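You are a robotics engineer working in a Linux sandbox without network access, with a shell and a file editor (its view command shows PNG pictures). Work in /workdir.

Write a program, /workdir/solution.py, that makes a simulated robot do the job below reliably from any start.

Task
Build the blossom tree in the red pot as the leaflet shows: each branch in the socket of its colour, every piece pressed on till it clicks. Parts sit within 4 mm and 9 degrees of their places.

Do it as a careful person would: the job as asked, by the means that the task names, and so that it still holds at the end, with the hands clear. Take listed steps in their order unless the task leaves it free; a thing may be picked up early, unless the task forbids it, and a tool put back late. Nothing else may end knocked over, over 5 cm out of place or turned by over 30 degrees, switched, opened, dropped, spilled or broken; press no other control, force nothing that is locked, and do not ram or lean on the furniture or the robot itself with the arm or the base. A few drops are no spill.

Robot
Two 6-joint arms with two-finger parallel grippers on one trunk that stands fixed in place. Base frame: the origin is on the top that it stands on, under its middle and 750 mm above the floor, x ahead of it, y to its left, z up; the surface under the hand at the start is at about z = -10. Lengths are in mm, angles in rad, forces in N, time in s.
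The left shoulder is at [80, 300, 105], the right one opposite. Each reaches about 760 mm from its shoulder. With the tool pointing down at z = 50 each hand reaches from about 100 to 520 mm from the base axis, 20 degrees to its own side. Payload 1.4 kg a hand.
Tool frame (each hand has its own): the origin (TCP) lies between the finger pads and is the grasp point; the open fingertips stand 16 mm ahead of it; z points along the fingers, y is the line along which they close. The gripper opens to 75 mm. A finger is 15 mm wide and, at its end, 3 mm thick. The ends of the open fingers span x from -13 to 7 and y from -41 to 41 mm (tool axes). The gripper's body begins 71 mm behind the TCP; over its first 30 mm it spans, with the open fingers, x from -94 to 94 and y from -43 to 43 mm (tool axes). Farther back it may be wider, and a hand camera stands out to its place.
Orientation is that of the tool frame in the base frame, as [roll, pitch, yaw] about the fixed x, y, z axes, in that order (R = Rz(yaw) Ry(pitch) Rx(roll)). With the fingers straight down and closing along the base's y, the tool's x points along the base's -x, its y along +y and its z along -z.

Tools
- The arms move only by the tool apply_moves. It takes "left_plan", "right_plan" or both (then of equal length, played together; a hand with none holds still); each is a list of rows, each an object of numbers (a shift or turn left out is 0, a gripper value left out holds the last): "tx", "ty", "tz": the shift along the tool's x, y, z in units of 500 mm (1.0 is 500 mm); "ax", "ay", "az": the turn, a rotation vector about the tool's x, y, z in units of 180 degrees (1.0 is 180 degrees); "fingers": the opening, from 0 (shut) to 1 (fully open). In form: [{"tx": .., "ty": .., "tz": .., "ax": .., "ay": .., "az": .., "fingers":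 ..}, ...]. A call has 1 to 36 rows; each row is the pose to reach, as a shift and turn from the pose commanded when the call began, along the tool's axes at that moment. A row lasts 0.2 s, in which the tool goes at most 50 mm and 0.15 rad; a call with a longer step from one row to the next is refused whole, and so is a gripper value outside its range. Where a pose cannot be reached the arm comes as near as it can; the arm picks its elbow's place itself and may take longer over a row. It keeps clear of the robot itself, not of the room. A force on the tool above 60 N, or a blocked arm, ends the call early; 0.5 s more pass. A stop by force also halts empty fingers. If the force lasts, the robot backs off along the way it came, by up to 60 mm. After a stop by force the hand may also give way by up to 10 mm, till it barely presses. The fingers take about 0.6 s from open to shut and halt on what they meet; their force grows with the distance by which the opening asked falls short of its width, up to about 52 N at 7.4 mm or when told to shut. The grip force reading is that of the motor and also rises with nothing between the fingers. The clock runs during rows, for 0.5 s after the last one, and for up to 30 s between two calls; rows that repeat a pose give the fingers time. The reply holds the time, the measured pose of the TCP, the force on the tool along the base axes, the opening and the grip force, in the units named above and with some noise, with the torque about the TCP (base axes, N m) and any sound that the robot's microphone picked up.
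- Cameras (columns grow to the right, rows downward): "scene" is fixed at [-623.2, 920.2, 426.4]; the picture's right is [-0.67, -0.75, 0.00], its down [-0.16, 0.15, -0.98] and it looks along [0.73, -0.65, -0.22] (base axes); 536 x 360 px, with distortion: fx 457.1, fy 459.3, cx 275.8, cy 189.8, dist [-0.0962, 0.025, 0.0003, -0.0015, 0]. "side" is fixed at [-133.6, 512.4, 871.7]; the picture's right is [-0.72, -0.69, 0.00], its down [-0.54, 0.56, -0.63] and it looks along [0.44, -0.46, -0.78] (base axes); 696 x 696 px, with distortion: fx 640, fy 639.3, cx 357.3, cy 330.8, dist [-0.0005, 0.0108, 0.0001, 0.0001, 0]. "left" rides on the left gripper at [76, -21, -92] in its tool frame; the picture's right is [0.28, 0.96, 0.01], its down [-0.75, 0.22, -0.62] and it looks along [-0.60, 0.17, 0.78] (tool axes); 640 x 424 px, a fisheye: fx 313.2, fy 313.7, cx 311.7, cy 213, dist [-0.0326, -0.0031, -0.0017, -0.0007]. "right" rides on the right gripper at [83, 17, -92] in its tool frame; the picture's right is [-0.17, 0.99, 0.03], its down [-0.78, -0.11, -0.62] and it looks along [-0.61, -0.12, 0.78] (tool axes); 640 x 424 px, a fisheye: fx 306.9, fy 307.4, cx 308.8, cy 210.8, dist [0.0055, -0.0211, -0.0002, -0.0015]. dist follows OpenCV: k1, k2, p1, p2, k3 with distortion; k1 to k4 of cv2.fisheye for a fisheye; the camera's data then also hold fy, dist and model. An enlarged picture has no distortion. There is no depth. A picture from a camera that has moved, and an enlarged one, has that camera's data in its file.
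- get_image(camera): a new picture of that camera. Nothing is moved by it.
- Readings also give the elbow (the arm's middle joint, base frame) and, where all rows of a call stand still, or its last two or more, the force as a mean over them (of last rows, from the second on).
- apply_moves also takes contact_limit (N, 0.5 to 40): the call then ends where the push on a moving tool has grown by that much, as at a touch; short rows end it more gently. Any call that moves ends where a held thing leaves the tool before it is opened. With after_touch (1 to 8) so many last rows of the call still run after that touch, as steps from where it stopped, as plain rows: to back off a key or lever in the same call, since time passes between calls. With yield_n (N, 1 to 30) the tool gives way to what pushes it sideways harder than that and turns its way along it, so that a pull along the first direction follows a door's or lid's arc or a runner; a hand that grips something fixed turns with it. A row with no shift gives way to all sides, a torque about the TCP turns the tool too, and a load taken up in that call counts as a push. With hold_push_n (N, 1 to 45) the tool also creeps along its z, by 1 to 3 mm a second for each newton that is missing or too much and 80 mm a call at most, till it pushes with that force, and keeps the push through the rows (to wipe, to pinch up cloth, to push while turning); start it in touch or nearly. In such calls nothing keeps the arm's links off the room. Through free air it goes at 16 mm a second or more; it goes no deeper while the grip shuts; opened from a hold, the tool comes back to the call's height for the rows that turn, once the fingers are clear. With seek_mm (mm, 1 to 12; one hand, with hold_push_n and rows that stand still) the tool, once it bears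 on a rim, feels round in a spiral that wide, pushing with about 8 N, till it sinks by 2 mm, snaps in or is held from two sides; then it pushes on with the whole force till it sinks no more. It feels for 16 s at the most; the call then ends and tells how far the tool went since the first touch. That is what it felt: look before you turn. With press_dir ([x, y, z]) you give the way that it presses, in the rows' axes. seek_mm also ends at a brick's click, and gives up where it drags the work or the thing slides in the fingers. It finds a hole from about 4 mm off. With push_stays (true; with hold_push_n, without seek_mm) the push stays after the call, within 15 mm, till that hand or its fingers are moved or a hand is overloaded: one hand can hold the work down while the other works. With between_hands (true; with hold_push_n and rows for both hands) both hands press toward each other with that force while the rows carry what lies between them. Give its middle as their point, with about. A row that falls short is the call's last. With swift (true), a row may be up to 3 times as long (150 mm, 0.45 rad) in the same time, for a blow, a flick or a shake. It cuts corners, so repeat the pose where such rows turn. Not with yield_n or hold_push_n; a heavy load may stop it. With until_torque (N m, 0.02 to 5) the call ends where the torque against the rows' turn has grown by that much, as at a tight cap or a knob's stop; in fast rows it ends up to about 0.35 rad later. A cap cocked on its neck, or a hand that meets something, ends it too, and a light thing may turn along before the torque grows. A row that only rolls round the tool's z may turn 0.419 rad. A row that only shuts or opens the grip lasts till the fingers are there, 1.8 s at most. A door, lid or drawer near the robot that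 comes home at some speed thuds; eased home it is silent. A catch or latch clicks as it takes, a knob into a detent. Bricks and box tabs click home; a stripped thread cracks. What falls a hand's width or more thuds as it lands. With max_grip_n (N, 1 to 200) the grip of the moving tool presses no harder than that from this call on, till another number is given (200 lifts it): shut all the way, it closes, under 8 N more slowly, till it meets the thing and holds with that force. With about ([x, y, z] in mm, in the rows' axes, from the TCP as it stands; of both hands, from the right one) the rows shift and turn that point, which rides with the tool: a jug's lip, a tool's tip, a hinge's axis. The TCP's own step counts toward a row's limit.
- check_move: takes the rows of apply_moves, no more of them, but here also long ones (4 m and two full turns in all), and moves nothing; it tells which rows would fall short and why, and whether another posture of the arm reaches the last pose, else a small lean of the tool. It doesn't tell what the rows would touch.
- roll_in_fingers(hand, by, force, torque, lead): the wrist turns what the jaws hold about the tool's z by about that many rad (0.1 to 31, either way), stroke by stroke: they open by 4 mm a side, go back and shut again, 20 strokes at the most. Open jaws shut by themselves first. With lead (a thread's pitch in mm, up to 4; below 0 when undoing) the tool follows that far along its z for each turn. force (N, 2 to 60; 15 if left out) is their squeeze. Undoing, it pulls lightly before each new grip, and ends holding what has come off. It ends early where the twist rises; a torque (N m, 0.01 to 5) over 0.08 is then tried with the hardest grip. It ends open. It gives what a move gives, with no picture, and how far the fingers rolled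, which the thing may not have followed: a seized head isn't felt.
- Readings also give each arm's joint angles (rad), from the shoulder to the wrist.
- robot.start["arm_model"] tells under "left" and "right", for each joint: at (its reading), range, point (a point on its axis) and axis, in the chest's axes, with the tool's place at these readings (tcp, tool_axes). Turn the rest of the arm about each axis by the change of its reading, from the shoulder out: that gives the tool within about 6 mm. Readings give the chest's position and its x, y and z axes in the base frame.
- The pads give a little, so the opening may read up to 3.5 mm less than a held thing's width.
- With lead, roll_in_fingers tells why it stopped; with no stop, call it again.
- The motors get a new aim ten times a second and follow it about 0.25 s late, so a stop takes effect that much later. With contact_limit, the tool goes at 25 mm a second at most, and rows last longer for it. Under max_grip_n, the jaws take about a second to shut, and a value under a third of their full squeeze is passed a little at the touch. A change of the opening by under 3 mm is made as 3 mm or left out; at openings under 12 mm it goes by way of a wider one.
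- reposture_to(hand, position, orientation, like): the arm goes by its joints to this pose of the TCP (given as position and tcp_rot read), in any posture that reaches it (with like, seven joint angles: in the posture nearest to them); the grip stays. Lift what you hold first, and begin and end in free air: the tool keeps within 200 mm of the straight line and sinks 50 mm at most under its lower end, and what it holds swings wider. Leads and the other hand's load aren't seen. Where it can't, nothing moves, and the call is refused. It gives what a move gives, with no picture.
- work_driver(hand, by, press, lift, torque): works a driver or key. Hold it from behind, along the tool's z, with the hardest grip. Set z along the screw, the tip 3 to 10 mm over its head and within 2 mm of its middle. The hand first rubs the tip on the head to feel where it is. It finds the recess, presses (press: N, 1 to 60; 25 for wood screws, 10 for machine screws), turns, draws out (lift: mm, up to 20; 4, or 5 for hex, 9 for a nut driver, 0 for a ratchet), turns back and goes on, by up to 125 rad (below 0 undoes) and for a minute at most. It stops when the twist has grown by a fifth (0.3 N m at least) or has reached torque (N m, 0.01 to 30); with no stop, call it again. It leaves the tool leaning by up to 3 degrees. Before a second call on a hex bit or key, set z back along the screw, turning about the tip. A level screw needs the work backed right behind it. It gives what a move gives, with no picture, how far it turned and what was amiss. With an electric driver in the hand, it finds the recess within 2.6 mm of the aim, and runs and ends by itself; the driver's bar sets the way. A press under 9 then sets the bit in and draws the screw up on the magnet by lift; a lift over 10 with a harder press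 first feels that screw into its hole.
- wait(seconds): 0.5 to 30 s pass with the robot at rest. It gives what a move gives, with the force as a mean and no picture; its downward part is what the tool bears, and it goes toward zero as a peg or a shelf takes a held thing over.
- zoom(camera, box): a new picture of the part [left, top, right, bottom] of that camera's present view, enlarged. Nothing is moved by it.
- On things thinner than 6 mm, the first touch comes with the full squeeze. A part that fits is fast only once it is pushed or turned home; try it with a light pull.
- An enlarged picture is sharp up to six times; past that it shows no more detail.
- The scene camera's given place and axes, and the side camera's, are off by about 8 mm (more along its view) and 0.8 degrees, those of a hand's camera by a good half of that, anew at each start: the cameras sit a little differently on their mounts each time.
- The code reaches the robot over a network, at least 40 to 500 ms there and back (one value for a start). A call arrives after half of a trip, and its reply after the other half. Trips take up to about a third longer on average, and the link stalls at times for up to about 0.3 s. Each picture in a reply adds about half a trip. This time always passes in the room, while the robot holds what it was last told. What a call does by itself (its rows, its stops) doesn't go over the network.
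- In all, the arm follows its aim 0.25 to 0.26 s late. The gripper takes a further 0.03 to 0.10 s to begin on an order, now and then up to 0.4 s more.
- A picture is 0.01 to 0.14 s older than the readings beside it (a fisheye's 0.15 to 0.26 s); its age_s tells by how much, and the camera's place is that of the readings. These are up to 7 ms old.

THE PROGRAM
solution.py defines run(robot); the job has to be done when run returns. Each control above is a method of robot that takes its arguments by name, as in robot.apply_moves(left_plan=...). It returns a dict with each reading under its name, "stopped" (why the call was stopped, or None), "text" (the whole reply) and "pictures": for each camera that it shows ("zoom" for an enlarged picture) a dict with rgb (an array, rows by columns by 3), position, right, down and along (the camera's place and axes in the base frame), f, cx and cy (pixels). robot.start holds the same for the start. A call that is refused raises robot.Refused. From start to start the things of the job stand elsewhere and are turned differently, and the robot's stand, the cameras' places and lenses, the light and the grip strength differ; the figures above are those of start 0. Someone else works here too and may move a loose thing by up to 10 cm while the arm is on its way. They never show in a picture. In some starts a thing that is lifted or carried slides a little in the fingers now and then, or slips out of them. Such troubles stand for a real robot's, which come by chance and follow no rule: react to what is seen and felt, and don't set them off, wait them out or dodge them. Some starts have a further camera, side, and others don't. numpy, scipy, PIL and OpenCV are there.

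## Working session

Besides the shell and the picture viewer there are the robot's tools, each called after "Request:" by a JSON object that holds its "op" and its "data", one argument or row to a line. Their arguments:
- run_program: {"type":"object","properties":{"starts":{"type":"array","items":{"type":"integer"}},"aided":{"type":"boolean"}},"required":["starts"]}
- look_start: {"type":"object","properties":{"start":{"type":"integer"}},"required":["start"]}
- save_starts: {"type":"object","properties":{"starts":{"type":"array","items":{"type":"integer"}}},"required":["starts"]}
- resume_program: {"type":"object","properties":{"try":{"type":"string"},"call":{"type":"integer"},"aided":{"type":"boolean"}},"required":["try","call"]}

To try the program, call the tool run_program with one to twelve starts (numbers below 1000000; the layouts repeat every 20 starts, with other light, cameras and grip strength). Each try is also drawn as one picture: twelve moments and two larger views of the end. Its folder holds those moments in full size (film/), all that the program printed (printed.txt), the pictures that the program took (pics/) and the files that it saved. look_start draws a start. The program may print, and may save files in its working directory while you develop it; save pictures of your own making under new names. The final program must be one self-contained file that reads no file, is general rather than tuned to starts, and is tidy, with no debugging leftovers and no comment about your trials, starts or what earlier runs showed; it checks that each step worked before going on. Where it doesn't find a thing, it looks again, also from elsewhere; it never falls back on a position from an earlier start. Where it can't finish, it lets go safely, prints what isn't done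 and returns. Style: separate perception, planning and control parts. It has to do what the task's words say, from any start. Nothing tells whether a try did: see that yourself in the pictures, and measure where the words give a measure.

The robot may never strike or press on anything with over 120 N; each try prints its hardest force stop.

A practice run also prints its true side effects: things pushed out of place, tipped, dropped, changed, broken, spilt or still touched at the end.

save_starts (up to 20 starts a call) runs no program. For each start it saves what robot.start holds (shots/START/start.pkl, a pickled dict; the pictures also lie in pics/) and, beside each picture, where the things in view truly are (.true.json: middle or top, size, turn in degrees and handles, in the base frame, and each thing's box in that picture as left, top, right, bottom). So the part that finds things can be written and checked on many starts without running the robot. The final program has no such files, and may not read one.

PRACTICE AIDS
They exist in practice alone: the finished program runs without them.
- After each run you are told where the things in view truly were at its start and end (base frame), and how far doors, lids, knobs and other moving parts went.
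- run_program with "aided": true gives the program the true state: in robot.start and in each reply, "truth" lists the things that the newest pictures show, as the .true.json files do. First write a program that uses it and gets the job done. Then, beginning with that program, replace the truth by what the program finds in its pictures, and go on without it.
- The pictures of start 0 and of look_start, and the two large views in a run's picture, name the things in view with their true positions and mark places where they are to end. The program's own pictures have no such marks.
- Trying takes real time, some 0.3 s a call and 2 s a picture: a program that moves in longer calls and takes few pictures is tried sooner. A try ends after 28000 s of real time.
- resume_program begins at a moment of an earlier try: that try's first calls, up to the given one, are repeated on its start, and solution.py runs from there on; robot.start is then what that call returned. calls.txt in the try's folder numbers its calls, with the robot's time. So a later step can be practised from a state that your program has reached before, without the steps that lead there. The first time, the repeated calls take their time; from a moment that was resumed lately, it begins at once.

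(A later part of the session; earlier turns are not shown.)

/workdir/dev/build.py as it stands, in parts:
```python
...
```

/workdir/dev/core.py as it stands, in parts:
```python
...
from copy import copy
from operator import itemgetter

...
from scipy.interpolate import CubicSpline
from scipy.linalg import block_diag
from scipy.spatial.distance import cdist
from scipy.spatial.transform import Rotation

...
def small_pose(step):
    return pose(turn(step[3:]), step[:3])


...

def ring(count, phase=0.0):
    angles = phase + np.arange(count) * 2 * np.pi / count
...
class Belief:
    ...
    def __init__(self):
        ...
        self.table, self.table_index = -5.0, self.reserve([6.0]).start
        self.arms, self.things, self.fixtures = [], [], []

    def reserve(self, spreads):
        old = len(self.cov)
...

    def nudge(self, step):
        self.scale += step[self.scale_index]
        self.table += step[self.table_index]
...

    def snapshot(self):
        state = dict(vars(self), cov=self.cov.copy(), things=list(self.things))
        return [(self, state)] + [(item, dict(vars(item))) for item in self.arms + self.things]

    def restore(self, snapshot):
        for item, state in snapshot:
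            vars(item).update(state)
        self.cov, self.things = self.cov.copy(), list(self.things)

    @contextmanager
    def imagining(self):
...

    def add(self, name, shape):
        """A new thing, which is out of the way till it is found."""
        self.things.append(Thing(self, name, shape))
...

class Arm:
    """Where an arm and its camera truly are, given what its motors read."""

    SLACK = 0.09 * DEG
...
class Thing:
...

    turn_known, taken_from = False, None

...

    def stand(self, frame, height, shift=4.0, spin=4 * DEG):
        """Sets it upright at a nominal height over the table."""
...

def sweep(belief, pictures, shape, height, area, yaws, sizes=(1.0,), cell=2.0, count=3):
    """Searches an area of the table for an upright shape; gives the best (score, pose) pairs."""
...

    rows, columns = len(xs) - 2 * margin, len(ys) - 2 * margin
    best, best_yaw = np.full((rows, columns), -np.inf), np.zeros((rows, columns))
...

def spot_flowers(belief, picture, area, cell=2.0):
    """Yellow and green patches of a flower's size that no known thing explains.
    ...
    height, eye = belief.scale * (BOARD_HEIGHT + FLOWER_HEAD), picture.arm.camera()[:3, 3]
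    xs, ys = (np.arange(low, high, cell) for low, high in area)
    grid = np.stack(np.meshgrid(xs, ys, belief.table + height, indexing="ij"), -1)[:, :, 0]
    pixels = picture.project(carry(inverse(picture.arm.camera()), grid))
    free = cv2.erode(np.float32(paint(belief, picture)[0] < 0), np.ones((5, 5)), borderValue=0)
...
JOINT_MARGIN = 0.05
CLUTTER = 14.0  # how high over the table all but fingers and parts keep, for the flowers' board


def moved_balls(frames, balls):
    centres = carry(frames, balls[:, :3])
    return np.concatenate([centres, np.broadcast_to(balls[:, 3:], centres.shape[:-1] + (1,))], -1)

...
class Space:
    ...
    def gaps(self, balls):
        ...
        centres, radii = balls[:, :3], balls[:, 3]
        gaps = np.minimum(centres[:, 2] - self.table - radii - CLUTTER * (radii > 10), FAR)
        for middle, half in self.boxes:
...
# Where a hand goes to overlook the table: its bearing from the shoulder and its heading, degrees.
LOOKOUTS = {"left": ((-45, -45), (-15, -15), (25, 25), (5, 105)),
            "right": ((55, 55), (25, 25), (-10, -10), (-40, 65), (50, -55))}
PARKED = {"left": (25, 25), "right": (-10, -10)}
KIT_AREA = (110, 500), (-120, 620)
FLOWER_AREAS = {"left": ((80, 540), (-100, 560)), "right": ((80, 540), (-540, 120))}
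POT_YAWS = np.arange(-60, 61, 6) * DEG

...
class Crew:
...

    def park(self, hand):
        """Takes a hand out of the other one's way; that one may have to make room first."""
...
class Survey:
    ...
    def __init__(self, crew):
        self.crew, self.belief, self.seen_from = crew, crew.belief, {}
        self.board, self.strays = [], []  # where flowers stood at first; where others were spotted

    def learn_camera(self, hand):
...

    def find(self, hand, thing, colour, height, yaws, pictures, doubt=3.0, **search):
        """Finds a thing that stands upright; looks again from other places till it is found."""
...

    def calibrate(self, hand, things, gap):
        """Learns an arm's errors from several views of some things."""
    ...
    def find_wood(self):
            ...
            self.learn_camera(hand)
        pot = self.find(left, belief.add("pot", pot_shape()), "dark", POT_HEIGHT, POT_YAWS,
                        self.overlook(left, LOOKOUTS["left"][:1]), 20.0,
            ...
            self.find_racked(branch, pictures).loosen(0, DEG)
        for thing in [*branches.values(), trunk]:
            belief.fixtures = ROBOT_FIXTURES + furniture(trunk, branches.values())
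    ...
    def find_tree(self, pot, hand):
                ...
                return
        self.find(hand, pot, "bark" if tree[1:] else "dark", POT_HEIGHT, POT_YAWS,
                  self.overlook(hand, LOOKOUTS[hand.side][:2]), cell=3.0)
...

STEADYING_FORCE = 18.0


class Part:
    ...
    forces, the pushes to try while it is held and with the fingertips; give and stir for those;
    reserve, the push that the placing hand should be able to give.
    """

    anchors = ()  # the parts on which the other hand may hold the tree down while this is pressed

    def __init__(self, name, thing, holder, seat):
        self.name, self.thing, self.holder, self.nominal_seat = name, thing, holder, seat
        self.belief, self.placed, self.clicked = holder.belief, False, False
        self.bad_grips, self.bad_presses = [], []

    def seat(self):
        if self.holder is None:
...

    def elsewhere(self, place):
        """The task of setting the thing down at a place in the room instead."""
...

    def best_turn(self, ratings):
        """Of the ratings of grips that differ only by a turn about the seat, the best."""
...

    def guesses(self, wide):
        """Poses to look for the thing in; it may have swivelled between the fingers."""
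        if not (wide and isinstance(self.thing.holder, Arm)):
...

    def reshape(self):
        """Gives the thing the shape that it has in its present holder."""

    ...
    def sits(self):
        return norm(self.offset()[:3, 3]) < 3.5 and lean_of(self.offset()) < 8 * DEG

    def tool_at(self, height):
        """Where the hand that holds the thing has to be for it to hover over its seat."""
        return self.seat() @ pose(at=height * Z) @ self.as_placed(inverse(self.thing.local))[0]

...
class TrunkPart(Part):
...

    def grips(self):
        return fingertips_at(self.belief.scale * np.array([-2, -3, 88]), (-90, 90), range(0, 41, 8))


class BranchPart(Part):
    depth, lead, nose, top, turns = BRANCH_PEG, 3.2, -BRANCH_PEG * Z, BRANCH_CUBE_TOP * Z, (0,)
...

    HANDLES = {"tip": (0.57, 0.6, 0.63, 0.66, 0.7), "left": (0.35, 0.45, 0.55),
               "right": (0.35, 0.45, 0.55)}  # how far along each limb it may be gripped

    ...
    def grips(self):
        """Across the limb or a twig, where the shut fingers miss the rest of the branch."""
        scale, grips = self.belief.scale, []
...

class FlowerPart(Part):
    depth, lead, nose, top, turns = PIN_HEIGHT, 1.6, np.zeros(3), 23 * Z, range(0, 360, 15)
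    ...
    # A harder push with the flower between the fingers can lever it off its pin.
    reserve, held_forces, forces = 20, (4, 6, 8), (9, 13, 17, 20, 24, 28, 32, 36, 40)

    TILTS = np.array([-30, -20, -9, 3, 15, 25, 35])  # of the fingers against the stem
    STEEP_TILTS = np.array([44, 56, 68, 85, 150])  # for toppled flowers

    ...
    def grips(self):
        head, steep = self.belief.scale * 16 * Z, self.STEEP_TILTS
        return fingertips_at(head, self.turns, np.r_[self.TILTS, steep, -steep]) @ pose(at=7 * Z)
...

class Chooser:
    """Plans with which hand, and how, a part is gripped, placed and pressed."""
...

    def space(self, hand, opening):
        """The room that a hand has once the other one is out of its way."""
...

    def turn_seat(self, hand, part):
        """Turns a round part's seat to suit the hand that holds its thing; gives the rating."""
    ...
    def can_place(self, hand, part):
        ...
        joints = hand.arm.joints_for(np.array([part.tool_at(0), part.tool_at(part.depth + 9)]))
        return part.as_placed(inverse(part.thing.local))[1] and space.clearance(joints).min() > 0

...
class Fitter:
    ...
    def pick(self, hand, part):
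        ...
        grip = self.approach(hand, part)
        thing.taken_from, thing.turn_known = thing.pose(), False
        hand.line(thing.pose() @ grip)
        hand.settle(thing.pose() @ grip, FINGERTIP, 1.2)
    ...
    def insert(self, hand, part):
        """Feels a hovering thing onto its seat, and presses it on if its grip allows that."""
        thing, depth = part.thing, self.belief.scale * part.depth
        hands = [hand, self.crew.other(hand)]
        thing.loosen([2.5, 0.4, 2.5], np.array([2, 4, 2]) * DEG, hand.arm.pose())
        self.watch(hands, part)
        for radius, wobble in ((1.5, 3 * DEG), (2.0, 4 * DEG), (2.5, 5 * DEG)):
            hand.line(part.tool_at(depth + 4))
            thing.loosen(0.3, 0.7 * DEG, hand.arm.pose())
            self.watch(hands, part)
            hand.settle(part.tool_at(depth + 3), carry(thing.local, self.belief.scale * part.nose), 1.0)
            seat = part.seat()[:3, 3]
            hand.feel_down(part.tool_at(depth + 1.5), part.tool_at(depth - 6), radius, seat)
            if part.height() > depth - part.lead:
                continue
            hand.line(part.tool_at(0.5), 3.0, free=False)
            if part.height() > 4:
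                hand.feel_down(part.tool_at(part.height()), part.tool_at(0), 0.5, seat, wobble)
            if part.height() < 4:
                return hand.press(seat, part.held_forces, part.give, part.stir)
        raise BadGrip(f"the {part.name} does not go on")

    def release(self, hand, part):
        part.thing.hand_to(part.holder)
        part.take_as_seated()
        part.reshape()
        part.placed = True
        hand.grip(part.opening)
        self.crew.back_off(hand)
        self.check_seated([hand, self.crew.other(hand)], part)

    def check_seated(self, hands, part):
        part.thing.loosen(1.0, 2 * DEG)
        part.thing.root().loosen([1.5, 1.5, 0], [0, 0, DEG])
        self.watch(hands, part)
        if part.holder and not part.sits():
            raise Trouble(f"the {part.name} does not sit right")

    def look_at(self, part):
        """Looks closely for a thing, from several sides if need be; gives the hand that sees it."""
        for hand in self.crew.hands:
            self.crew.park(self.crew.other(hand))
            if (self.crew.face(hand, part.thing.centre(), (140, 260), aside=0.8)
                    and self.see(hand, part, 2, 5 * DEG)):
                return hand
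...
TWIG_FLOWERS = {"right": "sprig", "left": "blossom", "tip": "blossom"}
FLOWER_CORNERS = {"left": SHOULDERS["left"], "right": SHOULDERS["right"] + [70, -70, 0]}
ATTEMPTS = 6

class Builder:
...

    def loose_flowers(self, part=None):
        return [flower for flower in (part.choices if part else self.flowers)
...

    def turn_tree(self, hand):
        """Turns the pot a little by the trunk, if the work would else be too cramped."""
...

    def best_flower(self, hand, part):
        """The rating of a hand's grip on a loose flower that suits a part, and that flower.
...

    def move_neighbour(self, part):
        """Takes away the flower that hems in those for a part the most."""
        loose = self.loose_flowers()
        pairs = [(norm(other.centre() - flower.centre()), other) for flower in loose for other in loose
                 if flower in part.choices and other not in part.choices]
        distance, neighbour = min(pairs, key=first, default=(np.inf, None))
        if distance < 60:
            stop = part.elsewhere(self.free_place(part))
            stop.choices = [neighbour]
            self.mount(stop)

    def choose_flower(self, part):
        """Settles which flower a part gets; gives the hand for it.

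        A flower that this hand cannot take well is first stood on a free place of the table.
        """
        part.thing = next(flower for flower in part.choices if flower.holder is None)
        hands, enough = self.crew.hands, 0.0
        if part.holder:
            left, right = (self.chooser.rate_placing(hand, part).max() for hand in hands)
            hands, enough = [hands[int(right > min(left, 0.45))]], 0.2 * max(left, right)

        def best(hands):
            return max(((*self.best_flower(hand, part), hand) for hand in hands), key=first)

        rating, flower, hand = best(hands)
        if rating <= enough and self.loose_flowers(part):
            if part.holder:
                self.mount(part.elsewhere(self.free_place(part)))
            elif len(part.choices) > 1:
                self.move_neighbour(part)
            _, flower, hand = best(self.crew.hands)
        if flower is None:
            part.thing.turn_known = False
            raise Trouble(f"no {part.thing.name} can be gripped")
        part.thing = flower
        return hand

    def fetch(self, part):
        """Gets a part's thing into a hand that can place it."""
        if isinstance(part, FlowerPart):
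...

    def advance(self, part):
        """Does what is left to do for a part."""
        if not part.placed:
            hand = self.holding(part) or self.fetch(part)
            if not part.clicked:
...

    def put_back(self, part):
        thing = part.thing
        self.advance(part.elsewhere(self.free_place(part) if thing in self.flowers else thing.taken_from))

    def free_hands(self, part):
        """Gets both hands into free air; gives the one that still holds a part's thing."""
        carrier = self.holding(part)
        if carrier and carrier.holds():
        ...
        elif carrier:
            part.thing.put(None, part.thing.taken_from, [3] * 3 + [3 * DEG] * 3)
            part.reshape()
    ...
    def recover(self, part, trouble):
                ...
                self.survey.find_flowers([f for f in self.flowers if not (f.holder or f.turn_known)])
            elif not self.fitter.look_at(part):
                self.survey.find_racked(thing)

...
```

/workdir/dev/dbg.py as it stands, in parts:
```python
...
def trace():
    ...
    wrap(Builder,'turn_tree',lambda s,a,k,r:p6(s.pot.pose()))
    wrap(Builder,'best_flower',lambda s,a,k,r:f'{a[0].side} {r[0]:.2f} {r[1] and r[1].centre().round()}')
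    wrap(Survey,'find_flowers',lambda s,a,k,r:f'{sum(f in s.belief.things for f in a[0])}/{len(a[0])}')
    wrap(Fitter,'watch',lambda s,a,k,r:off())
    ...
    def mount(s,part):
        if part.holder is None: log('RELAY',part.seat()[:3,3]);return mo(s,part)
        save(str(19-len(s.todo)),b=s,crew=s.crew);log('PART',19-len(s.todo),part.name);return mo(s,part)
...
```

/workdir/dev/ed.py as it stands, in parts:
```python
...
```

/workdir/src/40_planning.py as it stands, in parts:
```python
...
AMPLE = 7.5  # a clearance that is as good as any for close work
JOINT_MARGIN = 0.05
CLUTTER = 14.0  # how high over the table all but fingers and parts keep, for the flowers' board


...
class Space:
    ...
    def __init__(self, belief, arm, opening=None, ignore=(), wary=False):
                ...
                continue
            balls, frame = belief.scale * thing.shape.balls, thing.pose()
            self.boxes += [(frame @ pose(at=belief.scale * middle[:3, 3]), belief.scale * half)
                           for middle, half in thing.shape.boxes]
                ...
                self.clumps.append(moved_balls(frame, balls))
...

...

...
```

View /workdir/view/a.png

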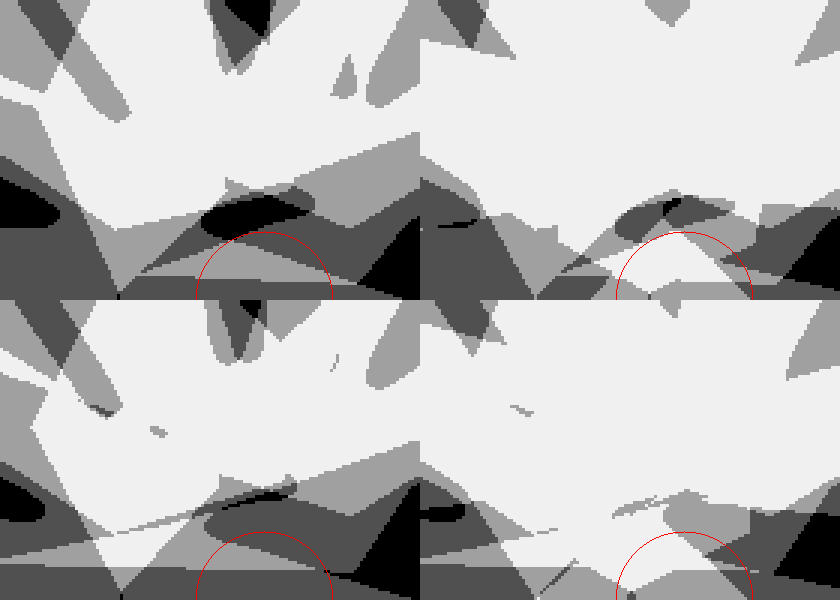

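```bash
cd /workdir/dev; cat > q.py <<'E'
from cov import *
for side,area,base,bs in (('right',((100,500),(-500,100)),[(55,55),(25,25),(-10,-10)],range(-50,61,10)),('left',((100,500),(-60,560)),[(-45,-45),(-15,-15),(25,25),(5,105)],range(-60,41,10))):
    cand=base+[(b,b+d) for b in bs for d in (-105,-90,-75,-60,-45,45,60,75,90,105)]
    C=[]
    for s in (52,54,56,59,61,62):
        r=f'044_start{s}';ns=picns(r)
        n=[n for n in ns if n>60][2] if side=='right' else ns[0]
        C.append(cover(r,side,n,cand,area))
    C=np.stack(C,1);xs,ys=(np.arange(a,b,5.) for a,b in area);d=np.hypot(xs[:,None]-60,ys-SHOULDERS[side][1]);m=(d>105)&(d<450)
    ch=list(range(len(base)))
    for k in range(4):
        ch.append(min(range(len(cand)),key=lambda i:(.15**C[ch+[i]].sum(0)*m).sum()))
        for _ in range(2):
          for j in range(len(base),len(ch)):
            o=ch[:j]+ch[j+1:];ch[j]=min(range(len(cand)),key=lambda i:(.15**C[o+[i]].sum(0)*m).sum())
        c=C[ch].sum(0);print(side,[cand[i] for i in ch[len(base):]],((c==0)*m).sum((1,2))/m.sum()*100,((c==1)*m).sum()/m.sum()/6*100)
E
python3 q.py
```

```text
right [(-40, 65)] [ 3.04  1.86  2.89  7.14 11.93  2.05] 24.316773958459855
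right [(-40, 65), (60, -15)] [1.11 0.07 0.   0.27 2.06 0.22] 13.634155228956638
right [(-40, 65), (60, -15), (40, -50)] [0.01 0.   0.   0.   1.65 0.  ] 4.706668286165432
right [(20, -55), (60, -15), (-40, 65), (60, -45)] [0. 0. 0. 0. 0. 0.] 2.2551520304465766
left [(-60, 45)] [0.   0.17 0.   0.   0.   0.14] 14.225077434897326
left [(-60, 45), (40, -65)] [0.   0.   0.   0.   0.   0.14] 2.252303927192077
left [(-60, 45), (30, -75), (-40, 50)] [0.   0.   0.   0.   0.   0.14] 0.3957783641160949
left [(-60, 45), (30, -75), (-30, 60), (-50, 25)] [0.   0.   0.   0.   0.   0.14] 0.1070704753164315
```

```bash
cd /workdir; cp -r src /workdir/dev/src_044; cd dev; cat > q.py <<'E'
from ed import *
# ---- geometry
sub('00','from scipy.linalg import block_diag\n','from scipy.linalg import block_diag\nfrom scipy.ndimage import gaussian_filter, map_coordinates\n')
sub('00','''    return pose(turn(step[3:]), step[:3])
''','''    return pose(turn(step[..., 3:]), step[..., :3])
''')
sub('00','''def ring(count''','''def angle_between(a, b):
    return np.arccos(np.clip((a * b).sum(-1), -1, 1))


def towards(start, goal, angle):
    """Rotations by some angles that take directions towards others."""
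    return turn(unit(np.cross(start, goal) + 1e-9) * np.asarray(angle)[..., None])


def ring(count''')
# ---- perception
sub('30','''        self.arms, self.things, self.fixtures = [], [], []
''','''        self.arms, self.things, self.fixtures = [], [], []
        self.pegs = np.zeros((0, 3))  # on which the flowers stand at first
''')
swap('30','    def snapshot(self):','    @contextmanager','''    def snapshot(self):
        items = [(item, dict(vars(item))) for item in self.arms + self.things]
        return [(self, dict(vars(self), cov=self.cov.copy()))] + items

    def restore(self, snapshot):
        for item, state in snapshot:
            vars(item).update(state)
        self.cov = self.cov.copy()

''')
swap('30','''
    def add(self, name, shape):''','''

class Arm:''','')
swap('30','''    turn_known, taken_from = False, None''','    def nudge(self, step):\n        self.local','''    NOWHERE = pose(at=-500 * X)  # where it is out of the way till it is found

    def __init__(self, belief, name, shape):
        self.belief, self.name, self.shape = belief, name, shape
        self.holder, self.local, self.index = None, self.NOWHERE, belief.reserve(np.zeros(6))
        self.turn_known, self.taken_from = False, None
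        belief.things.append(self)

''')
sub('30','''    def stand(self, frame, height''','''    def forget(self):
        self.put(None, self.NOWHERE, np.zeros(6))

    def is_loose(self):
        return self.holder is None and norm(self.local - self.NOWHERE) > 100

    def balls(self):
        return self.belief.scale * self.shape.balls

    def stand(self, frame, height''')
swap('30','def sweep(belief','    rows, columns = len(xs)','''class Views:
    """Pictures from several places, which tell how much points in the room look like a material."""

    def __init__(self, belief, pictures):
        self.views = []
        for picture in pictures:
            with belief.imagining():
                picture.arm.read(picture.reading, picture.opening)
                numbers, solids = paint(belief, picture)
                clear = np.float32([isinstance(s[1], Thing) for s in solids] + [True])[numbers]
                clear[[0, -1]] = clear[:, [0, -1]] = 0
                self.views.append((picture, inverse(picture.arm.camera()), clear))

    def likeness(self, material, grid, distrust):
        """Points that few pictures show count the less, the greater the distrust."""
        total, seen = 0, distrust
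        for picture, to_camera, clear in self.views:
            pixels = picture.project(carry(to_camera, grid))
            shown = sample(clear, pixels)
            total = total + shown * likeness(sample(picture.rgb, pixels), HUES[material]) ** 2
            seen = seen + shown
        return total / seen


def flat_grid(area, cell, margin=0.0):
    xs, ys = (np.arange(low - margin, high + margin, cell) for low, high in area)
    return np.stack(np.meshgrid(xs, ys, 0.0, indexing="ij"), -1)[:, :, 0]


def sweep(belief, pictures, shape, height, area, yaws, sizes=(1.0,), cell=2.0, count=3):
    """Searches an area of the table for an upright shape; gives the likeliest poses."""
    points = np.array([point for point, _, _ in shape.probes])
    margin = int(norm(points[:, :2], axis=1).max() * belief.scale * max(sizes) / cell) + 2
    grid = flat_grid(area, cell, margin * cell) + (belief.table + belief.scale * height) * Z
    views = Views(belief, pictures)

    @cache
    def layer(material, z):
        return cv2.GaussianBlur(views.likeness(material, grid + z * Z, 0.3), (0, 0), 0.7)

''')
swap('30','    rows, columns = len(xs)','def spot_flowers','''    places, found = grid[margin:-margin, margin:-margin], []
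    rows, columns = places.shape[:2]
    best, best_yaw = np.full((rows, columns), -np.inf), np.zeros((rows, columns))
    for yaw in yaws:
        for size in sizes:
            score = np.zeros((rows, columns), np.float32)
            placed = belief.scale * size * points @ about(Z, yaw).T
            for (x, y, z), (_, material, weight) in zip(placed, shape.probes):
                i, j = margin + round(x / cell), margin + round(y / cell)
                score += weight * layer(material, 3 * round(z / 3))[i:i + rows, j:j + columns]
            best_yaw[score > best] = yaw
            best = np.maximum(best, score)
    for _ in range(count):
        peak = np.unravel_index(best.argmax(), best.shape)
        found.append(upright(places[peak], best_yaw[peak]))
        best[norm(places - places[peak], axis=2) < 22] = -np.inf
    return found


def hunt(belief, pictures, shape, area, vacant, rng, cell=4.0, count=6):
    """Searches the vacant room over an area for wood in any pose; gives the likeliest poses."""
    points, materials, weights = map(np.array, zip(*shape.probes))
    points, middle = belief.scale * points, pose(at=belief.scale * shape.centre)
    views, heights = Views(belief, pictures), belief.table + np.arange(0, 180, cell)
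    grid = flat_grid(area, cell) + heights[:, None, None, None] * Z
    free = np.array([vacant(level.reshape(-1, 3)) for level in grid]).reshape(grid.shape[:3])
    clouds = {material: free * [views.likeness(material, level, 1.0) ** 2 for level in grid]
              for material in set(materials)}

    def rate(frames, blur):
        placed = carry(frames, points)
        cells = np.moveaxis((placed - grid[0, 0, 0]) / cell, -1, 0)[[2, 0, 1]]
        return sum(np.sqrt(map_coordinates(gaussian_filter(cloud, blur), cells[..., materials == name],
                                           order=1)) @ weights[materials == name]
                   for name, cloud in clouds.items())

    chances, seeds = clouds["bark"].ravel().astype(float) ** 3, 100_000
    frames = (pose(Rotation.random(seeds, rng).as_matrix(),
                   rng.choice(grid.reshape(-1, 3), seeds, p=chances / chances.sum()))
              @ pose(at=-rng.choice(points[(materials == "bark") & (weights > 0)], seeds)))
    frames = frames[np.argsort(-rate(frames, 1.5))[:500]]
    for stride in np.geomspace(1.5, 0.15, 14):
        steps = stride * rng.normal(0, [3, 3, 3, 0.1, 0.1, 0.1], (40, 6))
        trials = frames[:, None] @ middle @ small_pose(np.vstack([np.zeros(6), steps])) @ inverse(middle)
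        scores = rate(trials, stride)
        frames = trials[np.arange(len(frames)), scores.argmax(1)][np.argsort(-scores.max(1))]
    placed = carry(frames, points).reshape(len(frames), -1)
    repeated = np.tril(cdist(placed, placed) < 12 * np.sqrt(len(points)), -1).any(1)
    return frames[~repeated][:count]


''')
sub('30','''    xs, ys = (np.arange(low, high, cell) for low, high in area)
    grid = np.stack(np.meshgrid(xs, ys, belief.table + height, indexing="ij"), -1)[:, :, 0]
''','''    grid = flat_grid(area, cell) + (belief.table + height) * Z
''')
sub('00','from operator import','from functools import cache, partial\nfrom operator import')
# ---- planning
sub('40','''            balls, frame = belief.scale * thing.shape.balls, thing.pose()
''','''            balls, frame = thing.balls(), thing.pose()
''')
sub('40','''        self.opaque, self.wary = list(self.clumps), wary
''','''        self.opaque, self.wary = list(self.clumps), wary
        if len(belief.pegs):
            self.clumps.append(balls_at(belief.pegs, 3.5))
''')
sub('40','''    def leeway(self, joints):''','''    def room(self, points):
        return self.gaps(balls_at(points, 0))

    def leeway(self, joints):''')
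sub('40','''def way_out(space''','''def laid_down(thing, rest, grips):
    """Tool poses against a place on the table for letting go of a thing, and what each is worth.

    The rest, a direction in the thing's axes, points as far down as the tool's lean allows.
    """
    excess = np.maximum(angle_between(rest, grips[..., :3, 2]) - FLATTEST, 0)
    down, balls = towards(rest, grips[..., :3, 2], excess) @ rest, thing.balls()
    rotation = towards(down, -Z, angle_between(down, -Z))
    at = -rotation @ thing.shape.centre * thing.belief.scale
    at[..., 2] = (down @ balls[:, :3].T + balls[:, 3]).max(-1)
    return pose(rotation, at) @ grips, 1 / (1 + (excess / 0.15) ** 2)


def way_out(space''')
sub('40','JOINT_MARGIN = 0.05\n','JOINT_MARGIN = 0.05\nFLATTEST = 39 * DEG  # the tool\'s greatest lean when it lays something on the table\n')
E
python3 q.py; grep -n "towards" ../src/40_planning.py | head
```

```text
128:    def grow(tree, towards):
129:        branch = min(tree, key=lambda path: norm(path[-1] - towards))
130:        reached, whole = free_part(branch[-1], towards)
197:    down, balls = towards(rest, grips[..., :3, 2], excess) @ rest, thing.balls()
198:    rotation = towards(down, -Z, angle_between(down, -Z))
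```

```bash
cd /workdir/dev; diff -rq src_044 ../src; grep -c "def hunt\|class Views\|def forget" ../src/30_perception.py; grep -c "def laid_down" ../src/40_planning.py
```

```text
Files src_044/00_geometry.py and ../src/00_geometry.py differ
Files src_044/30_perception.py and ../src/30_perception.py differ
Files src_044/40_planning.py and ../src/40_planning.py differ
3
1
```

```bash
cd /workdir/dev; cat > q.py <<'E'
from ed import *
sub('40','''    def grow(tree, towards):
        branch = min(tree, key=lambda path: norm(path[-1] - towards))
        reached, whole = free_part(branch[-1], towards)''','''    def grow(tree, target):
        branch = min(tree, key=lambda path: norm(path[-1] - target))
        reached, whole = free_part(branch[-1], target)''')
sub('40','FLATTEST = 39','FLATTEST = 42')
swap('40','CLUTTER = 14.0','\n\ndef moved_balls','')
sub('40',' - radii - CLUTTER * (radii > 10), FAR)',' - radii, FAR)')
sub('40','balls_at(belief.pegs, 3.5)','board_balls(belief.pegs)')
swap('40','def laid_down','def way_out','''def overlean(down, grips):
    """By how much the tool would lean too far if a direction in a thing's axes pointed down."""
    return np.maximum(angle_between(down, grips[..., :3, 2]) - FLATTEST, 0)


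def laid_down(thing, down, grips):
    """Tool poses over a place on the table that turn a side of a thing down as far as may be."""
    down, balls = towards(down, grips[..., :3, 2], overlean(down, grips)) @ down, thing.balls()
    rotation = towards(down, -Z, angle_between(down, -Z))
    at = -rotation @ thing.shape.centre * thing.belief.scale
    at[..., 2] = (down @ balls[:, :3].T + balls[:, 3]).max(-1)
    return pose(rotation, at) @ grips


''')
open('/workdir/src/20_kit.py','a').write('''

def board_balls(pegs):
    """Balls for the flowers' board and the pegs on it, given their feet."""
    return np.vstack([balls_at(pegs + 5 * Z, 3.5), balls_at(pegs - 80 * Z, 80)])
''')
# ---- survey
swap('60','LOOKOUTS = {','PARKED =','''LOOKOUTS = {"left": ((-45, -45), (-15, -15), (25, 25), (40, -65), (5, 105), (-55, 45)),
            "right": ((55, 55), (25, 25), (-10, -10), (-40, 65), (20, -55), (60, -45), (60, -15))}
''')
sub('60','KIT_AREA = (110, 500), (-120, 620)','KIT_AREA, FALL_AREA = ((110, 500), (-120, 620)), ((70, 560), (-180, 640))')
sub('60','''        self.board, self.strays = [], []  # where flowers stood at first; where others were spotted
''','''        self.strays = []  # where flowers have been spotted off their pegs
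''')
swap('60','    def find(self, hand, thing','    def calibrate','''    def find(self, hand, thing, colour, pictures, search, put):
        """Tries a thing in the poses that a search gives; looks from elsewhere till it is found."""
        belief = self.belief
        for aside in (0, -15, 15, -30):
            if aside:
                pictures = self.overlook(hand, np.add(LOOKOUTS[hand.side], aside))
            before, results = belief.snapshot(), []
            for frame in search(belief, pictures, thing.shape):
                for picture in pictures:
                    put(frame)
                    share = observe(belief, picture, [thing]).get(thing, 0)
                    if share and colour_share(belief, picture, thing, colour) > 0.5:
                        results.append((share * picture.share_shown(thing), belief.snapshot()))
                    belief.restore(before)
            share, state = max(results, key=first, default=(0, None))
            if share > 0.55:
                belief.restore(state)
                hand.sync()
                return
        raise Trouble(f"the {thing.name} was not found")

    def find_upright(self, hand, thing, colour, pictures, height, doubt=3.0, **options):
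        self.find(hand, thing, colour, pictures,
                  partial(sweep, height=height, area=KIT_AREA, **options),
                  partial(thing.stand, height=height, shift=doubt))

    def find_fallen(self, wood):
        crew, left = self.crew, self.crew.left
        crew.park(crew.right)
        space = crew.space(left, ignore=[wood])
        self.find(left, wood, "bark", self.overlook(left, LOOKOUTS["left"]),
                  partial(hunt, area=FALL_AREA, room=space.room, rng=crew.rng),
                  partial(wood.put, None, spreads=[3] * 3 + [5 * DEG] * 3))

''')
sub('30','area, vacant, rng, cell','area, room, rng, cell')
sub('30','[vacant(level.reshape(-1, 3)) for level','[room(level.reshape(-1, 3)) > 2 for level')
swap('60','        pot = self.find(left, belief.add','        for thing in [*branches.values(), trunk]:','''        pot, trunk = Thing(belief, "pot", pot_shape()), Thing(belief, "trunk", trunk_shape())
        branches = {c: Thing(belief, f"{c} branch", branch_shape(c)) for c in SOCKETS}
        self.find_upright(left, pot, "dark", self.overlook(left, LOOKOUTS["left"][:1]), POT_HEIGHT,
                          doubt=20.0, yaws=POT_YAWS, sizes=np.linspace(0.85, 1.15, 7), cell=3.0)
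        self.calibrate(left, [pot], 30.0)
        pictures = self.overlook(left, LOOKOUTS["left"])
        self.find_upright(left, trunk, "bark", pictures, TRUNK_IN_STAND, yaws=ALL_YAWS)
        for colour, branch in branches.items():
            self.find_upright(left, branch, colour, pictures, BRANCH_IN_RACK, yaws=ALL_YAWS)
            branch.loosen(0, DEG)
''')
sub('60','POT_YAWS = np.arange(-60, 61, 6) * DEG','POT_YAWS, ALL_YAWS = np.arange(-60, 61, 6) * DEG, np.arange(0, 360, 3) * DEG')
swap('60','        self.find(hand, pot, "bark" if',None,'''        self.find_upright(hand, pot, "bark" if tree[1:] else "dark",
                          self.overlook(hand, LOOKOUTS[hand.side][:2]), POT_HEIGHT,
                          yaws=POT_YAWS, cell=3.0)

    def spot(self, hand, aside):
        """The kinds of likely flowers that a hand sees and its lines of sight, the best first."""
        self.crew.park(self.crew.other(hand))
        spots, space = [], self.crew.space(hand)
        for picture in self.overlook(hand, np.add(LOOKOUTS[hand.side], aside)):
            for score, kind, sight in spot_flowers(self.belief, picture, FLOWER_AREAS[hand.side]):
                score -= 0.12 * sum(norm(stray - sight[0]) < 20 for stray in self.strays)
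                if score > 0.34 and space.room(sight[:1]) > 5:
                    spots.append((score, kind, sight))
        return [spot[1:] for spot in sorted(spots, key=first, reverse=True)]

    def find_flowers(self, flowers):
        """Looks for loose flowers afresh; those that are not found stay out of the way."""
        belief, crew, missing, sights = self.belief, self.crew, list(flowers), [-500 * X]
        for hand in crew.hands:
            crew.park(hand)
        for flower in flowers:
            flower.forget()
        for hand, aside in ((crew.right, 0), (crew.left, 0), (crew.right, -12), (crew.left, 12)):
            for kind, sight in self.spot(hand, aside) if missing else ():
                flower = next((flower for flower in missing if flower.name == kind), None)
                if flower and cdist(sight, sights).min() > 15:
                    ways = norm((belief.pegs - sight[0])[:, :2], axis=1)
                    astray = int(min(ways, default=0) > 10)
                    flower.stand(upright(sight[0]), BOARD_HEIGHT, 11.0 if astray else 4.0)
                    flower.loosen([0, 0, 10 * astray], 0)
                    self.strays += [sight[0]] * astray
                    sights += list(sight if astray else sight[:1])
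                    missing.remove(flower)
        if not len(belief.pegs):
            belief.pegs = np.reshape([f.pose()[:3, 3] for f in flowers if f.is_loose()], (-1, 3))
''')
# ---- parts
swap('70','    anchors = ()  # the parts','    def seat(self):','''    anchors = ()  # the parts on which the other hand may hold the tree down while this is pressed

    def __init__(self, name, thing, holder, seat):
        self.name, self.thing, self.holder, self.nominal_seat = name, thing, holder, seat
        self.belief, self.placed, self.clicked = holder.belief, False, False
        self.rest, self.bad_grips, self.bad_presses = None, [], []

''')
sub('70','''    reserve, the push that the placing hand should be able to give.
''','''    reserve, the push that the placing hand should be able to give; rests, the directions in the
    thing's axes that point down when it lies handily on the table.
''')
swap('70','    def elsewhere(self, place):','    def best_turn','''    def elsewhere(self, place, rest=None):
        """The task of putting the thing in its rack instead, or on the table in one of its rests."""
        other = copy(self)
        other.holder, other.nominal_seat, other.rest = None, place, rest
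        other.reserve, other.held_forces, other.bad_grips = 1, (1,), []
        return other

''')
swap('70','''        """Poses to look for the thing in; it may have swivelled''','    def reshape(self):\n        """Gives','''        """Poses to look for the thing in; it may have swivelled between the fingers, or tilted."""
        local, middle = self.thing.local, self.thing.shape.centre
        if not wide:
            return local[None]
        if isinstance(self.thing.holder, Arm):
            return swivels(np.arange(-60, 61, 10) * DEG) @ local
        return local @ pose(turn(np.vstack([0 * Z, 18 * DEG * ring(6)])), middle) @ pose(at=-middle)

    def as_placed(self, grips):
        """For some grips, the tool's poses against the seat."""
        return grips if self.rest is None else laid_down(self.thing, self.rest, grips)

    def worth(self, grips):
        """From 0 to 1, how well some grips serve where there is room for them."""
        return 1.0 if self.rest is None else np.exp(-overlean(self.rest, grips) / 0.12)

    def unhindered(self, grips):
        """Those of some grips in which the shut fingers miss the rest of the thing."""
        balls, shut = self.thing.balls(), hand_balls(self.belief.scale * self.width, -200 * Z)
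        return grips[[ball_gaps(balls, moved_balls(grip, shut)).min() > -0.8 for grip in grips]]

    def take_as_seated(self):
        self.thing.holder, self.thing.local = self.holder, inverse(self.holder.pose()) @ self.seat()

''')
sub('70','''        return norm(self.offset()[:3, 3]) < 3.5 and lean_of(self.offset()) < 8 * DEG
''','''        offset = self.offset()
        return norm(offset[:3, 3] - Z) < 3.5 and lean_of(offset) < 8 * DEG
''')
sub('70','self.as_placed(inverse(self.thing.local))[0]','self.as_placed(inverse(self.thing.local))')
swap('70','''
    def grips(self):
        return fingertips_at(self.belief.scale * np.array([-2, -3, 88])''','class BranchPart','''    rests = unit(np.array([[0.95, 0.05, -0.32], [0.45, 0.81, -0.37], [0.42, -0.8, -0.43]]))

    def grips(self):
        """From above across the fork; once it has fallen, from any side just below the fork."""
        point = self.belief.scale * np.array([-2, -3, 88])
        if lean_of(self.thing.pose()) < 15 * DEG:
            return fingertips_at(point, (-90, 90), range(0, 41, 8))
        tools = fingertips_at(self.belief.scale * limb_curve(TRUNK_STEM)(0.88)[:3], range(0, 360, 15),
                              range(-108, 109, 9), range(-30, 31, 15))
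        return self.unhindered(tools @ pose(at=7 * Z))


''')
swap('70','''
    HANDLES = {''','    HANDLES = {' if 0 else '"tip": (0.57','''    rests = unit(np.array([[0.3, -0.37, -0.88], [0.25, 0.7, -0.67], [-0.31, -0.91, -0.28]]))

    HANDLES = {''')
swap('70','''        """Across the limb or a twig, where''','class FlowerPart','''        """Across the limb or a twig: from above, and for setting it aside from all round."""
        spins, tilts, grips = np.arange(-36, 37, 9), range(-15, 41, 5), []
        if self.holder is None:
            spins, tilts = np.arange(0, 360, 12), range(-40, 41, 10)
        for name, shares in self.HANDLES.items():
            curve = limb_curve(branch_knots(self.colour, name))
            for share in shares:
                point, along = self.belief.scale * curve(share)[:3], unit(curve(share, 1)[:3])
                heading = np.arctan2(along[1], along[0]) / DEG
                tools = fingertips_at((0, 0, 0), (heading, heading + 180), tilts) @ pose(at=7 * Z)
                grips += list(pose(about(along, spins * DEG), point)[:, None] @ tools)
        return self.unhindered(np.vstack(grips))


''')
sub('70','''20, (4, 6, 8), (9, 13, 17, 20, 24, 28, 32, 36, 40)
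''','''20, (4, 6), (9, 13, 17, 20, 24, 28, 32, 36, 40)
    rests = [-Z]
''')
sub('70','np.array([44, 56, 68, 85, 150])','np.array([42, 50, 58, 70, 85, 139, 145, 155])')
swap('70','''        head, steep = self.belief.scale * 16 * Z''','class Chooser','''        """Across the head; from below, a little nearer to the stem."""
        head, steep = self.belief.scale * 16 * Z, self.STEEP_TILTS
        tools = fingertips_at(head, self.turns, np.r_[self.TILTS, steep, -steep]) @ pose(at=7 * Z)
        return raised(tools, -4.5 * (tools[:, 2, 2] > 0))

    def worth(self, grips):
        return overlean(-Z, grips) < 2 * DEG if self.holder else super().worth(grips)


''')
swap('70','    def space(self, hand, opening):','    def turn_seat','''    def space(self, hand, opening, ignore=()):
        """The room that a hand has once the other one is out of its way."""
        return self.crew.space(hand, opening=opening, ignore=[*self.belief.arms, *ignore], wary=True)

    def rate_picking(self, hand, part, grips=None):
        grips, frame = part.grips() if grips is None else grips, part.thing.pose()
        space, balls = self.space(hand, part.opening), moved_balls(frame, part.thing.balls())
        under = np.r_[part.thing.centre()[:2], np.min(balls[:, 2] - balls[:, 3])]
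        space.boxes.append(box(under - 35, under + [35, 35, 0]))  # whatever the thing lies on
        return rate_tools(space, frame @ grips, part.depth + 6)

    def rate_placing(self, hand, part, grips=None):
        grips = part.grips() if grips is None else grips
        with self.belief.imagining():
            if part.holder:
                part.take_as_seated()
            else:
                part.thing.forget()
            space, tools = self.space(hand, part.opening), part.seat() @ part.as_placed(grips)
            pressing = rate_pressing(space, tools, part.seat()[:3, 3], part.reserve)
            return rate_tools(space, tools, part.depth + 6, pressing * (part.worth(grips) > 0))

    def best_grip(self, hand, part):
        """The rating of the best grip for both picking and placing, and that grip."""
        grips = part.grips()
        placing = np.tile(part.best_turn(self.rate_placing(hand, part, grips)), len(part.turns))
        ways = norm(hand.arm.joints_for(part.thing.pose() @ grips) - hand.arm.joints(), axis=1)
        ratings = (self.rate_picking(hand, part, grips) * placing * part.worth(grips)
                   * novelty(grips, part.bad_grips))
        best = np.argmax(ratings * (1 - 0.1 * np.tanh(np.nan_to_num(ways))))
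        return ratings[best], grips[best]

    def best_flower(self, hands, part):
        """The rating of the best grip on a loose flower that suits a part, the flower and the hand.

        The left hand reaches few of them, so the right one begins with those at its own foot.
        """
        trial, best = copy(part), (0.0, None, None)
        for hand in hands:
            corner = FLOWER_CORNERS[hand.side]
            for trial.thing in sorted(part.loose(), key=lambda f: norm(f.centre() - corner)):
                rating = self.best_grip(hand, trial)[0]
                best = max(best, (rating, trial.thing, hand), key=first)
                if rating > 0.35:
                    break
        return best

    def bare_places(self, part, radius):
        """Places on the table with room around them for a part's thing, the most central first."""
        space = self.space(self.crew.left, 0, [part.thing])
        space.table = -np.inf
        places = flat_grid(((120, 460), (-200, 460)), 20.0).reshape(-1, 3) + self.belief.table * Z
        places, chosen = places[space.gaps(balls_at(places + 20 * Z, radius)) > 0], []
        for place in sorted(places, key=lambda place: norm(place - 250 * X)):
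            if all(norm(place - other) > 39 for other in chosen):
                chosen.append(place)
        return chosen

    def flower_stop(self, part):
        """The task of standing a flower where it can well be taken again for a part."""
        hands, carrier, trial = self.crew.hands, self.crew.carrier(part.thing), copy(part)

        def by_tilt(rate, task):
            return np.array([task.best_turn(rate(hand, task)) for hand in hands])

        placing, picking, best = by_tilt(self.rate_placing, part) + 1e-3, 1e-3, (0.0, None)
        for trial.thing in part.loose():
            picking = np.maximum(picking, by_tilt(self.rate_picking, trial))
        for place in self.bare_places(part, 45):
            stop = part.elsewhere(upright(place), -Z)
            there = by_tilt(self.rate_placing, stop)
            arriving, leaving = (np.max(there * need) / np.max(need) for need in (picking, placing))
            rating = min(leaving, self.turn_seat(carrier, stop) if carrier else arriving)
            best = max(best, (rating, stop), key=first)
            if rating > 0.45:
                break
        return best[1]

    def wood_stop(self, part):
        """The task of putting wood back in its rack, or else of laying it down more handily."""
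        thing, best = part.thing, (0.0, None)
        rack, carrier = (thing.taken_from + [thing.pose()])[0], self.crew.carrier(thing)
        places = self.bare_places(part, thing.shape.size / 2)[:12:4]
        stops = [part.elsewhere(place) for place in thing.taken_from[:1]]
        stops += [part.elsewhere(upright(place, yaw_of(rack) + yaw * DEG), rest) for rest in part.rests
                  for yaw in (0, 45, -45, 90, -90, 135, -135, 180) for place in places]
        for hand in [carrier] if carrier else self.crew.hands:
            grips = inverse(thing.local)[None] if carrier else part.elsewhere(rack).grips()
            picking = np.ones(1) if carrier else self.rate_picking(hand, part, grips)
            grips, picking = grips[picking > 0], picking[picking > 0]
            for stop in stops if len(grips) else ():
                rating = np.max(picking * self.rate_placing(hand, stop, grips) * stop.worth(grips))
                best = max(best, (rating, stop), key=first)
                if rating > 0.05:
                    return stop
        return best[1]

    def stop(self, part):
        """The task of setting a part's thing down, so that it can be gripped anew."""
        stop = self.flower_stop(part) if isinstance(part, FlowerPart) else self.wood_stop(part)
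        if stop is None:
            raise Trouble(f"there is no way to set the {part.thing.name} down anew")
        return stop

''')
sub('70','return part.as_placed(inverse(part.thing.local))[1] and','return part.worth(inverse(part.thing.local)) and')
sub('70','''    def guesses(self, wide):
        """A flower may''','''    def loose(self):
        return [flower for flower in self.choices if flower.is_loose()]

    def guesses(self, wide):
        """A flower may''')
sub('70','    rests = [-Z]\n','')
sub('70','''should be able to give; rests, the directions in the
    thing's axes that point down when it lies handily on the table.''','''should be able to give.  Wood also tells its rests: the
    directions in its axes that point down when it lies on the table, the handiest first.''')
sub('70','STEADYING_FORCE = 18.0\n','STEADYING_FORCE = 18.0\nFLOWER_CORNERS = {"left": SHOULDERS["left"], "right": SHOULDERS["right"] + [70, -70, 0]}\n')
sub('80','FLOWER_CORNERS = {"left": SHOULDERS["left"], "right": SHOULDERS["right"] + [70, -70, 0]}\nATTEMPTS = 6','ATTEMPTS, REGRIPS = 7, 4')
sub('70','''        thing.taken_from, thing.turn_known = thing.pose(), False
''','''        thing.taken_from, thing.turn_known = thing.taken_from + [thing.pose()], False
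''')
sub('30','self.taken_from = False, None','self.taken_from = False, []')
swap('70','''        thing, depth = part.thing, self.belief.scale * part.depth''','    def look_at','''        thing, depth = part.thing, self.belief.scale * part.depth

        def measure(share):
            thing.loosen(share * np.array([2.5, 0.4, 2.5]) + 0.1, share * np.array([2, 4, 2]) * DEG + 0.005,
                         hand.arm.pose())
            self.watch([hand, self.crew.other(hand)], part)

        measure(1.0)
        for radius, wobble in ((1.5, 3 * DEG), (2.0, 4 * DEG), (2.5, 5 * DEG)):
            hand.line(part.tool_at(depth + 4))
            measure(0.1)
            nose, seat = carry(thing.local, self.belief.scale * part.nose), part.seat()[:3, 3]
            hand.settle(part.tool_at(depth + 3), nose, 1.0)
            hand.feel_down(part.tool_at(depth + 1.5), part.tool_at(depth - 6), radius, seat)
            if part.height() > depth - part.lead:
                continue
            hand.line(part.tool_at(0.5), 3.0, free=False)
            if part.height() > 4 and part.rest is None:
                hand.feel_down(part.tool_at(part.height()), part.tool_at(0), 0.5, seat, wobble)
            if part.height() < 4 or part.rest is not None:
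                hand.press(seat, part.held_forces, part.give, part.stir)
                if hand.clicked() or not part.holder:
                    return
                part.held_forces = ()
                measure(1.0)
                if part.sits():
                    return
        raise BadGrip(f"the {part.name} does not go on")

    def release(self, hand, part):
        part.thing.hand_to(part.holder)
        if part.holder:
            part.take_as_seated()
        part.reshape()
        part.placed = True
        hand.grip(part.opening)
        self.crew.back_off(hand)
        if part.holder:
            self.check_seated([hand, self.crew.other(hand)], part)
        elif not self.see(hand, part, 2, 6 * DEG, enough=0.62):
            raise Trouble(f"the {part.thing.name} did not stay as it was put")

    def check_seated(self, hands, part):
        part.thing.loosen(1.0, 2 * DEG)
        part.thing.root().loosen([1.5, 1.5, 0], [0, 0, DEG])
        self.watch(hands, part)
        if not part.sits():
            raise Trouble(f"the {part.name} does not sit right")

''')
sub('70','def look_at(self, part):','def look_at(self, part, enough=0.5):')
sub('70','and self.see(hand, part, 2, 5 * DEG)):','and self.see(hand, part, 2, 5 * DEG, enough)):')
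sub('60','''    def park(self, hand):''','''    def carrier(self, thing):
        return next((hand for hand in self.hands if thing.holder is hand.arm), None)

    def park(self, hand):''')
# ---- builder
swap('80','    def loose_flowers','    def turn_tree','')
swap('80','    def best_flower','    def advance','''    def move_neighbour(self, part):
        """Takes away the flower that hems in those for a part the most; tells if there was one."""
        pairs = [(norm(other.centre() - flower.centre()), other) for flower in part.loose()
                 for other in self.flowers if other.is_loose() and other not in part.choices]
        distance, neighbour = min(pairs, key=first, default=(np.inf, None))
        if distance < 60:
            task = copy(part)
            task.thing, task.choices = neighbour, [neighbour]
            self.mount(self.chooser.stop(task))

    def choose_flower(self, part):
        """Settles which flower a part gets; gives the hand for it.

        A flower that this hand cannot take well is first stood on a free place of the table.
        """
        part.thing = next(flower for flower in part.choices if flower.holder is None)
        hands, enough = self.crew.hands, 0.0
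        if part.holder:
            left, right = (self.chooser.rate_placing(hand, part).max() for hand in hands)
            hands, enough = [hands[int(right > min(left, 0.45))]], 0.2 * max(left, right)
        for regrips_left in range(REGRIPS if part.holder else 0, -1, -1):
            rating, flower, hand = self.chooser.best_flower(hands, part)
            if rating > enough or not part.loose() or not regrips_left:
                break
            stop = self.chooser.stop(part)
            if self.chooser.best_flower(self.crew.hands, stop)[0]:
                self.mount(stop)
                hands, enough = self.crew.hands, enough / 4
            else:
                self.move_neighbour(part)
        if flower is None:
            part.thing.turn_known = False
            raise Trouble(f"no {part.thing.name} can be gripped")
        part.thing = flower
        return hand

    def choose_hand(self, part):
        """Gives the hand for a part's wood, which is first righted if it has fallen awkwardly."""
        thing = part.thing
        for regrips_left in range(REGRIPS if part.holder else 0, -1, -1):
            left, right = (self.chooser.best_grip(hand, part)[0] for hand in self.crew.hands)
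            racked = all(norm(thing.pose() - rack) < 8 for rack in thing.taken_from[:1])
            if max(left, right) > (0 if racked else 0.015) or not regrips_left:
                return self.crew.hands[int(right > 2 * left)]
            self.mount(self.chooser.stop(part))

    def fetch(self, part):
        """Gets a part's thing into a hand that can place it."""
        hand = self.choose_flower(part) if isinstance(part, FlowerPart) else self.choose_hand(part)
        self.fitter.pick(hand, part)
        return hand

''')
sub('80','; tells if there was one.','.')
sub('80','hand = self.holding(part) or','hand = self.crew.carrier(part.thing) or')
swap('80','    def put_back','    def free_hands','''    def put_back(self, part):
        self.advance(self.chooser.stop(part))

''')
sub('80','carrier = self.holding(part)','carrier = self.crew.carrier(part.thing)')
sub('80','part.thing.taken_from, [3]','part.thing.taken_from[-1], [3]')
sub('80','''            elif not self.fitter.look_at(part):
                self.survey.find_racked(thing)''','''            elif not self.fitter.look_at(part, enough=0.7):
                self.survey.find_fallen(thing)''')
sub('dbg.py',"wrap(Builder,'best_flower',lambda s,a,k,r:f'{a[0].side} {r[0]:.2f} {r[1] and r[1].centre().round()}')","wrap(Chooser,'best_flower',lambda s,a,k,r:f'{r[2] and r[2].side} {r[0]:.2g} {r[1] and r[1].centre().round()}');wrap(Survey,'find_fallen',lambda s,a,k,r:p6(a[0].pose()));wrap(Fitter,'see',lambda s,a,k,r:f'{r} {p6(a[1].thing.pose()).round()} lean {lean_of(a[1].thing.pose())/DEG:.0f}')")
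sub('dbg.py',"sum(f in s.belief.things for f in a[0])","sum(f.is_loose() for f in a[0])")
sub('dbg.py',"log('RELAY',part.seat()[:3,3])","log('RELAY',p6(part.seat()),part.rest)")
E
python3 q.py && python3 build.py && python3 -c "import core"; grep -n "holding\|loose_flowers\|\.board\|belief.add\|free_place\|find_racked\|CLUTTER" ../src/*.py
```

```text
(no output)
```

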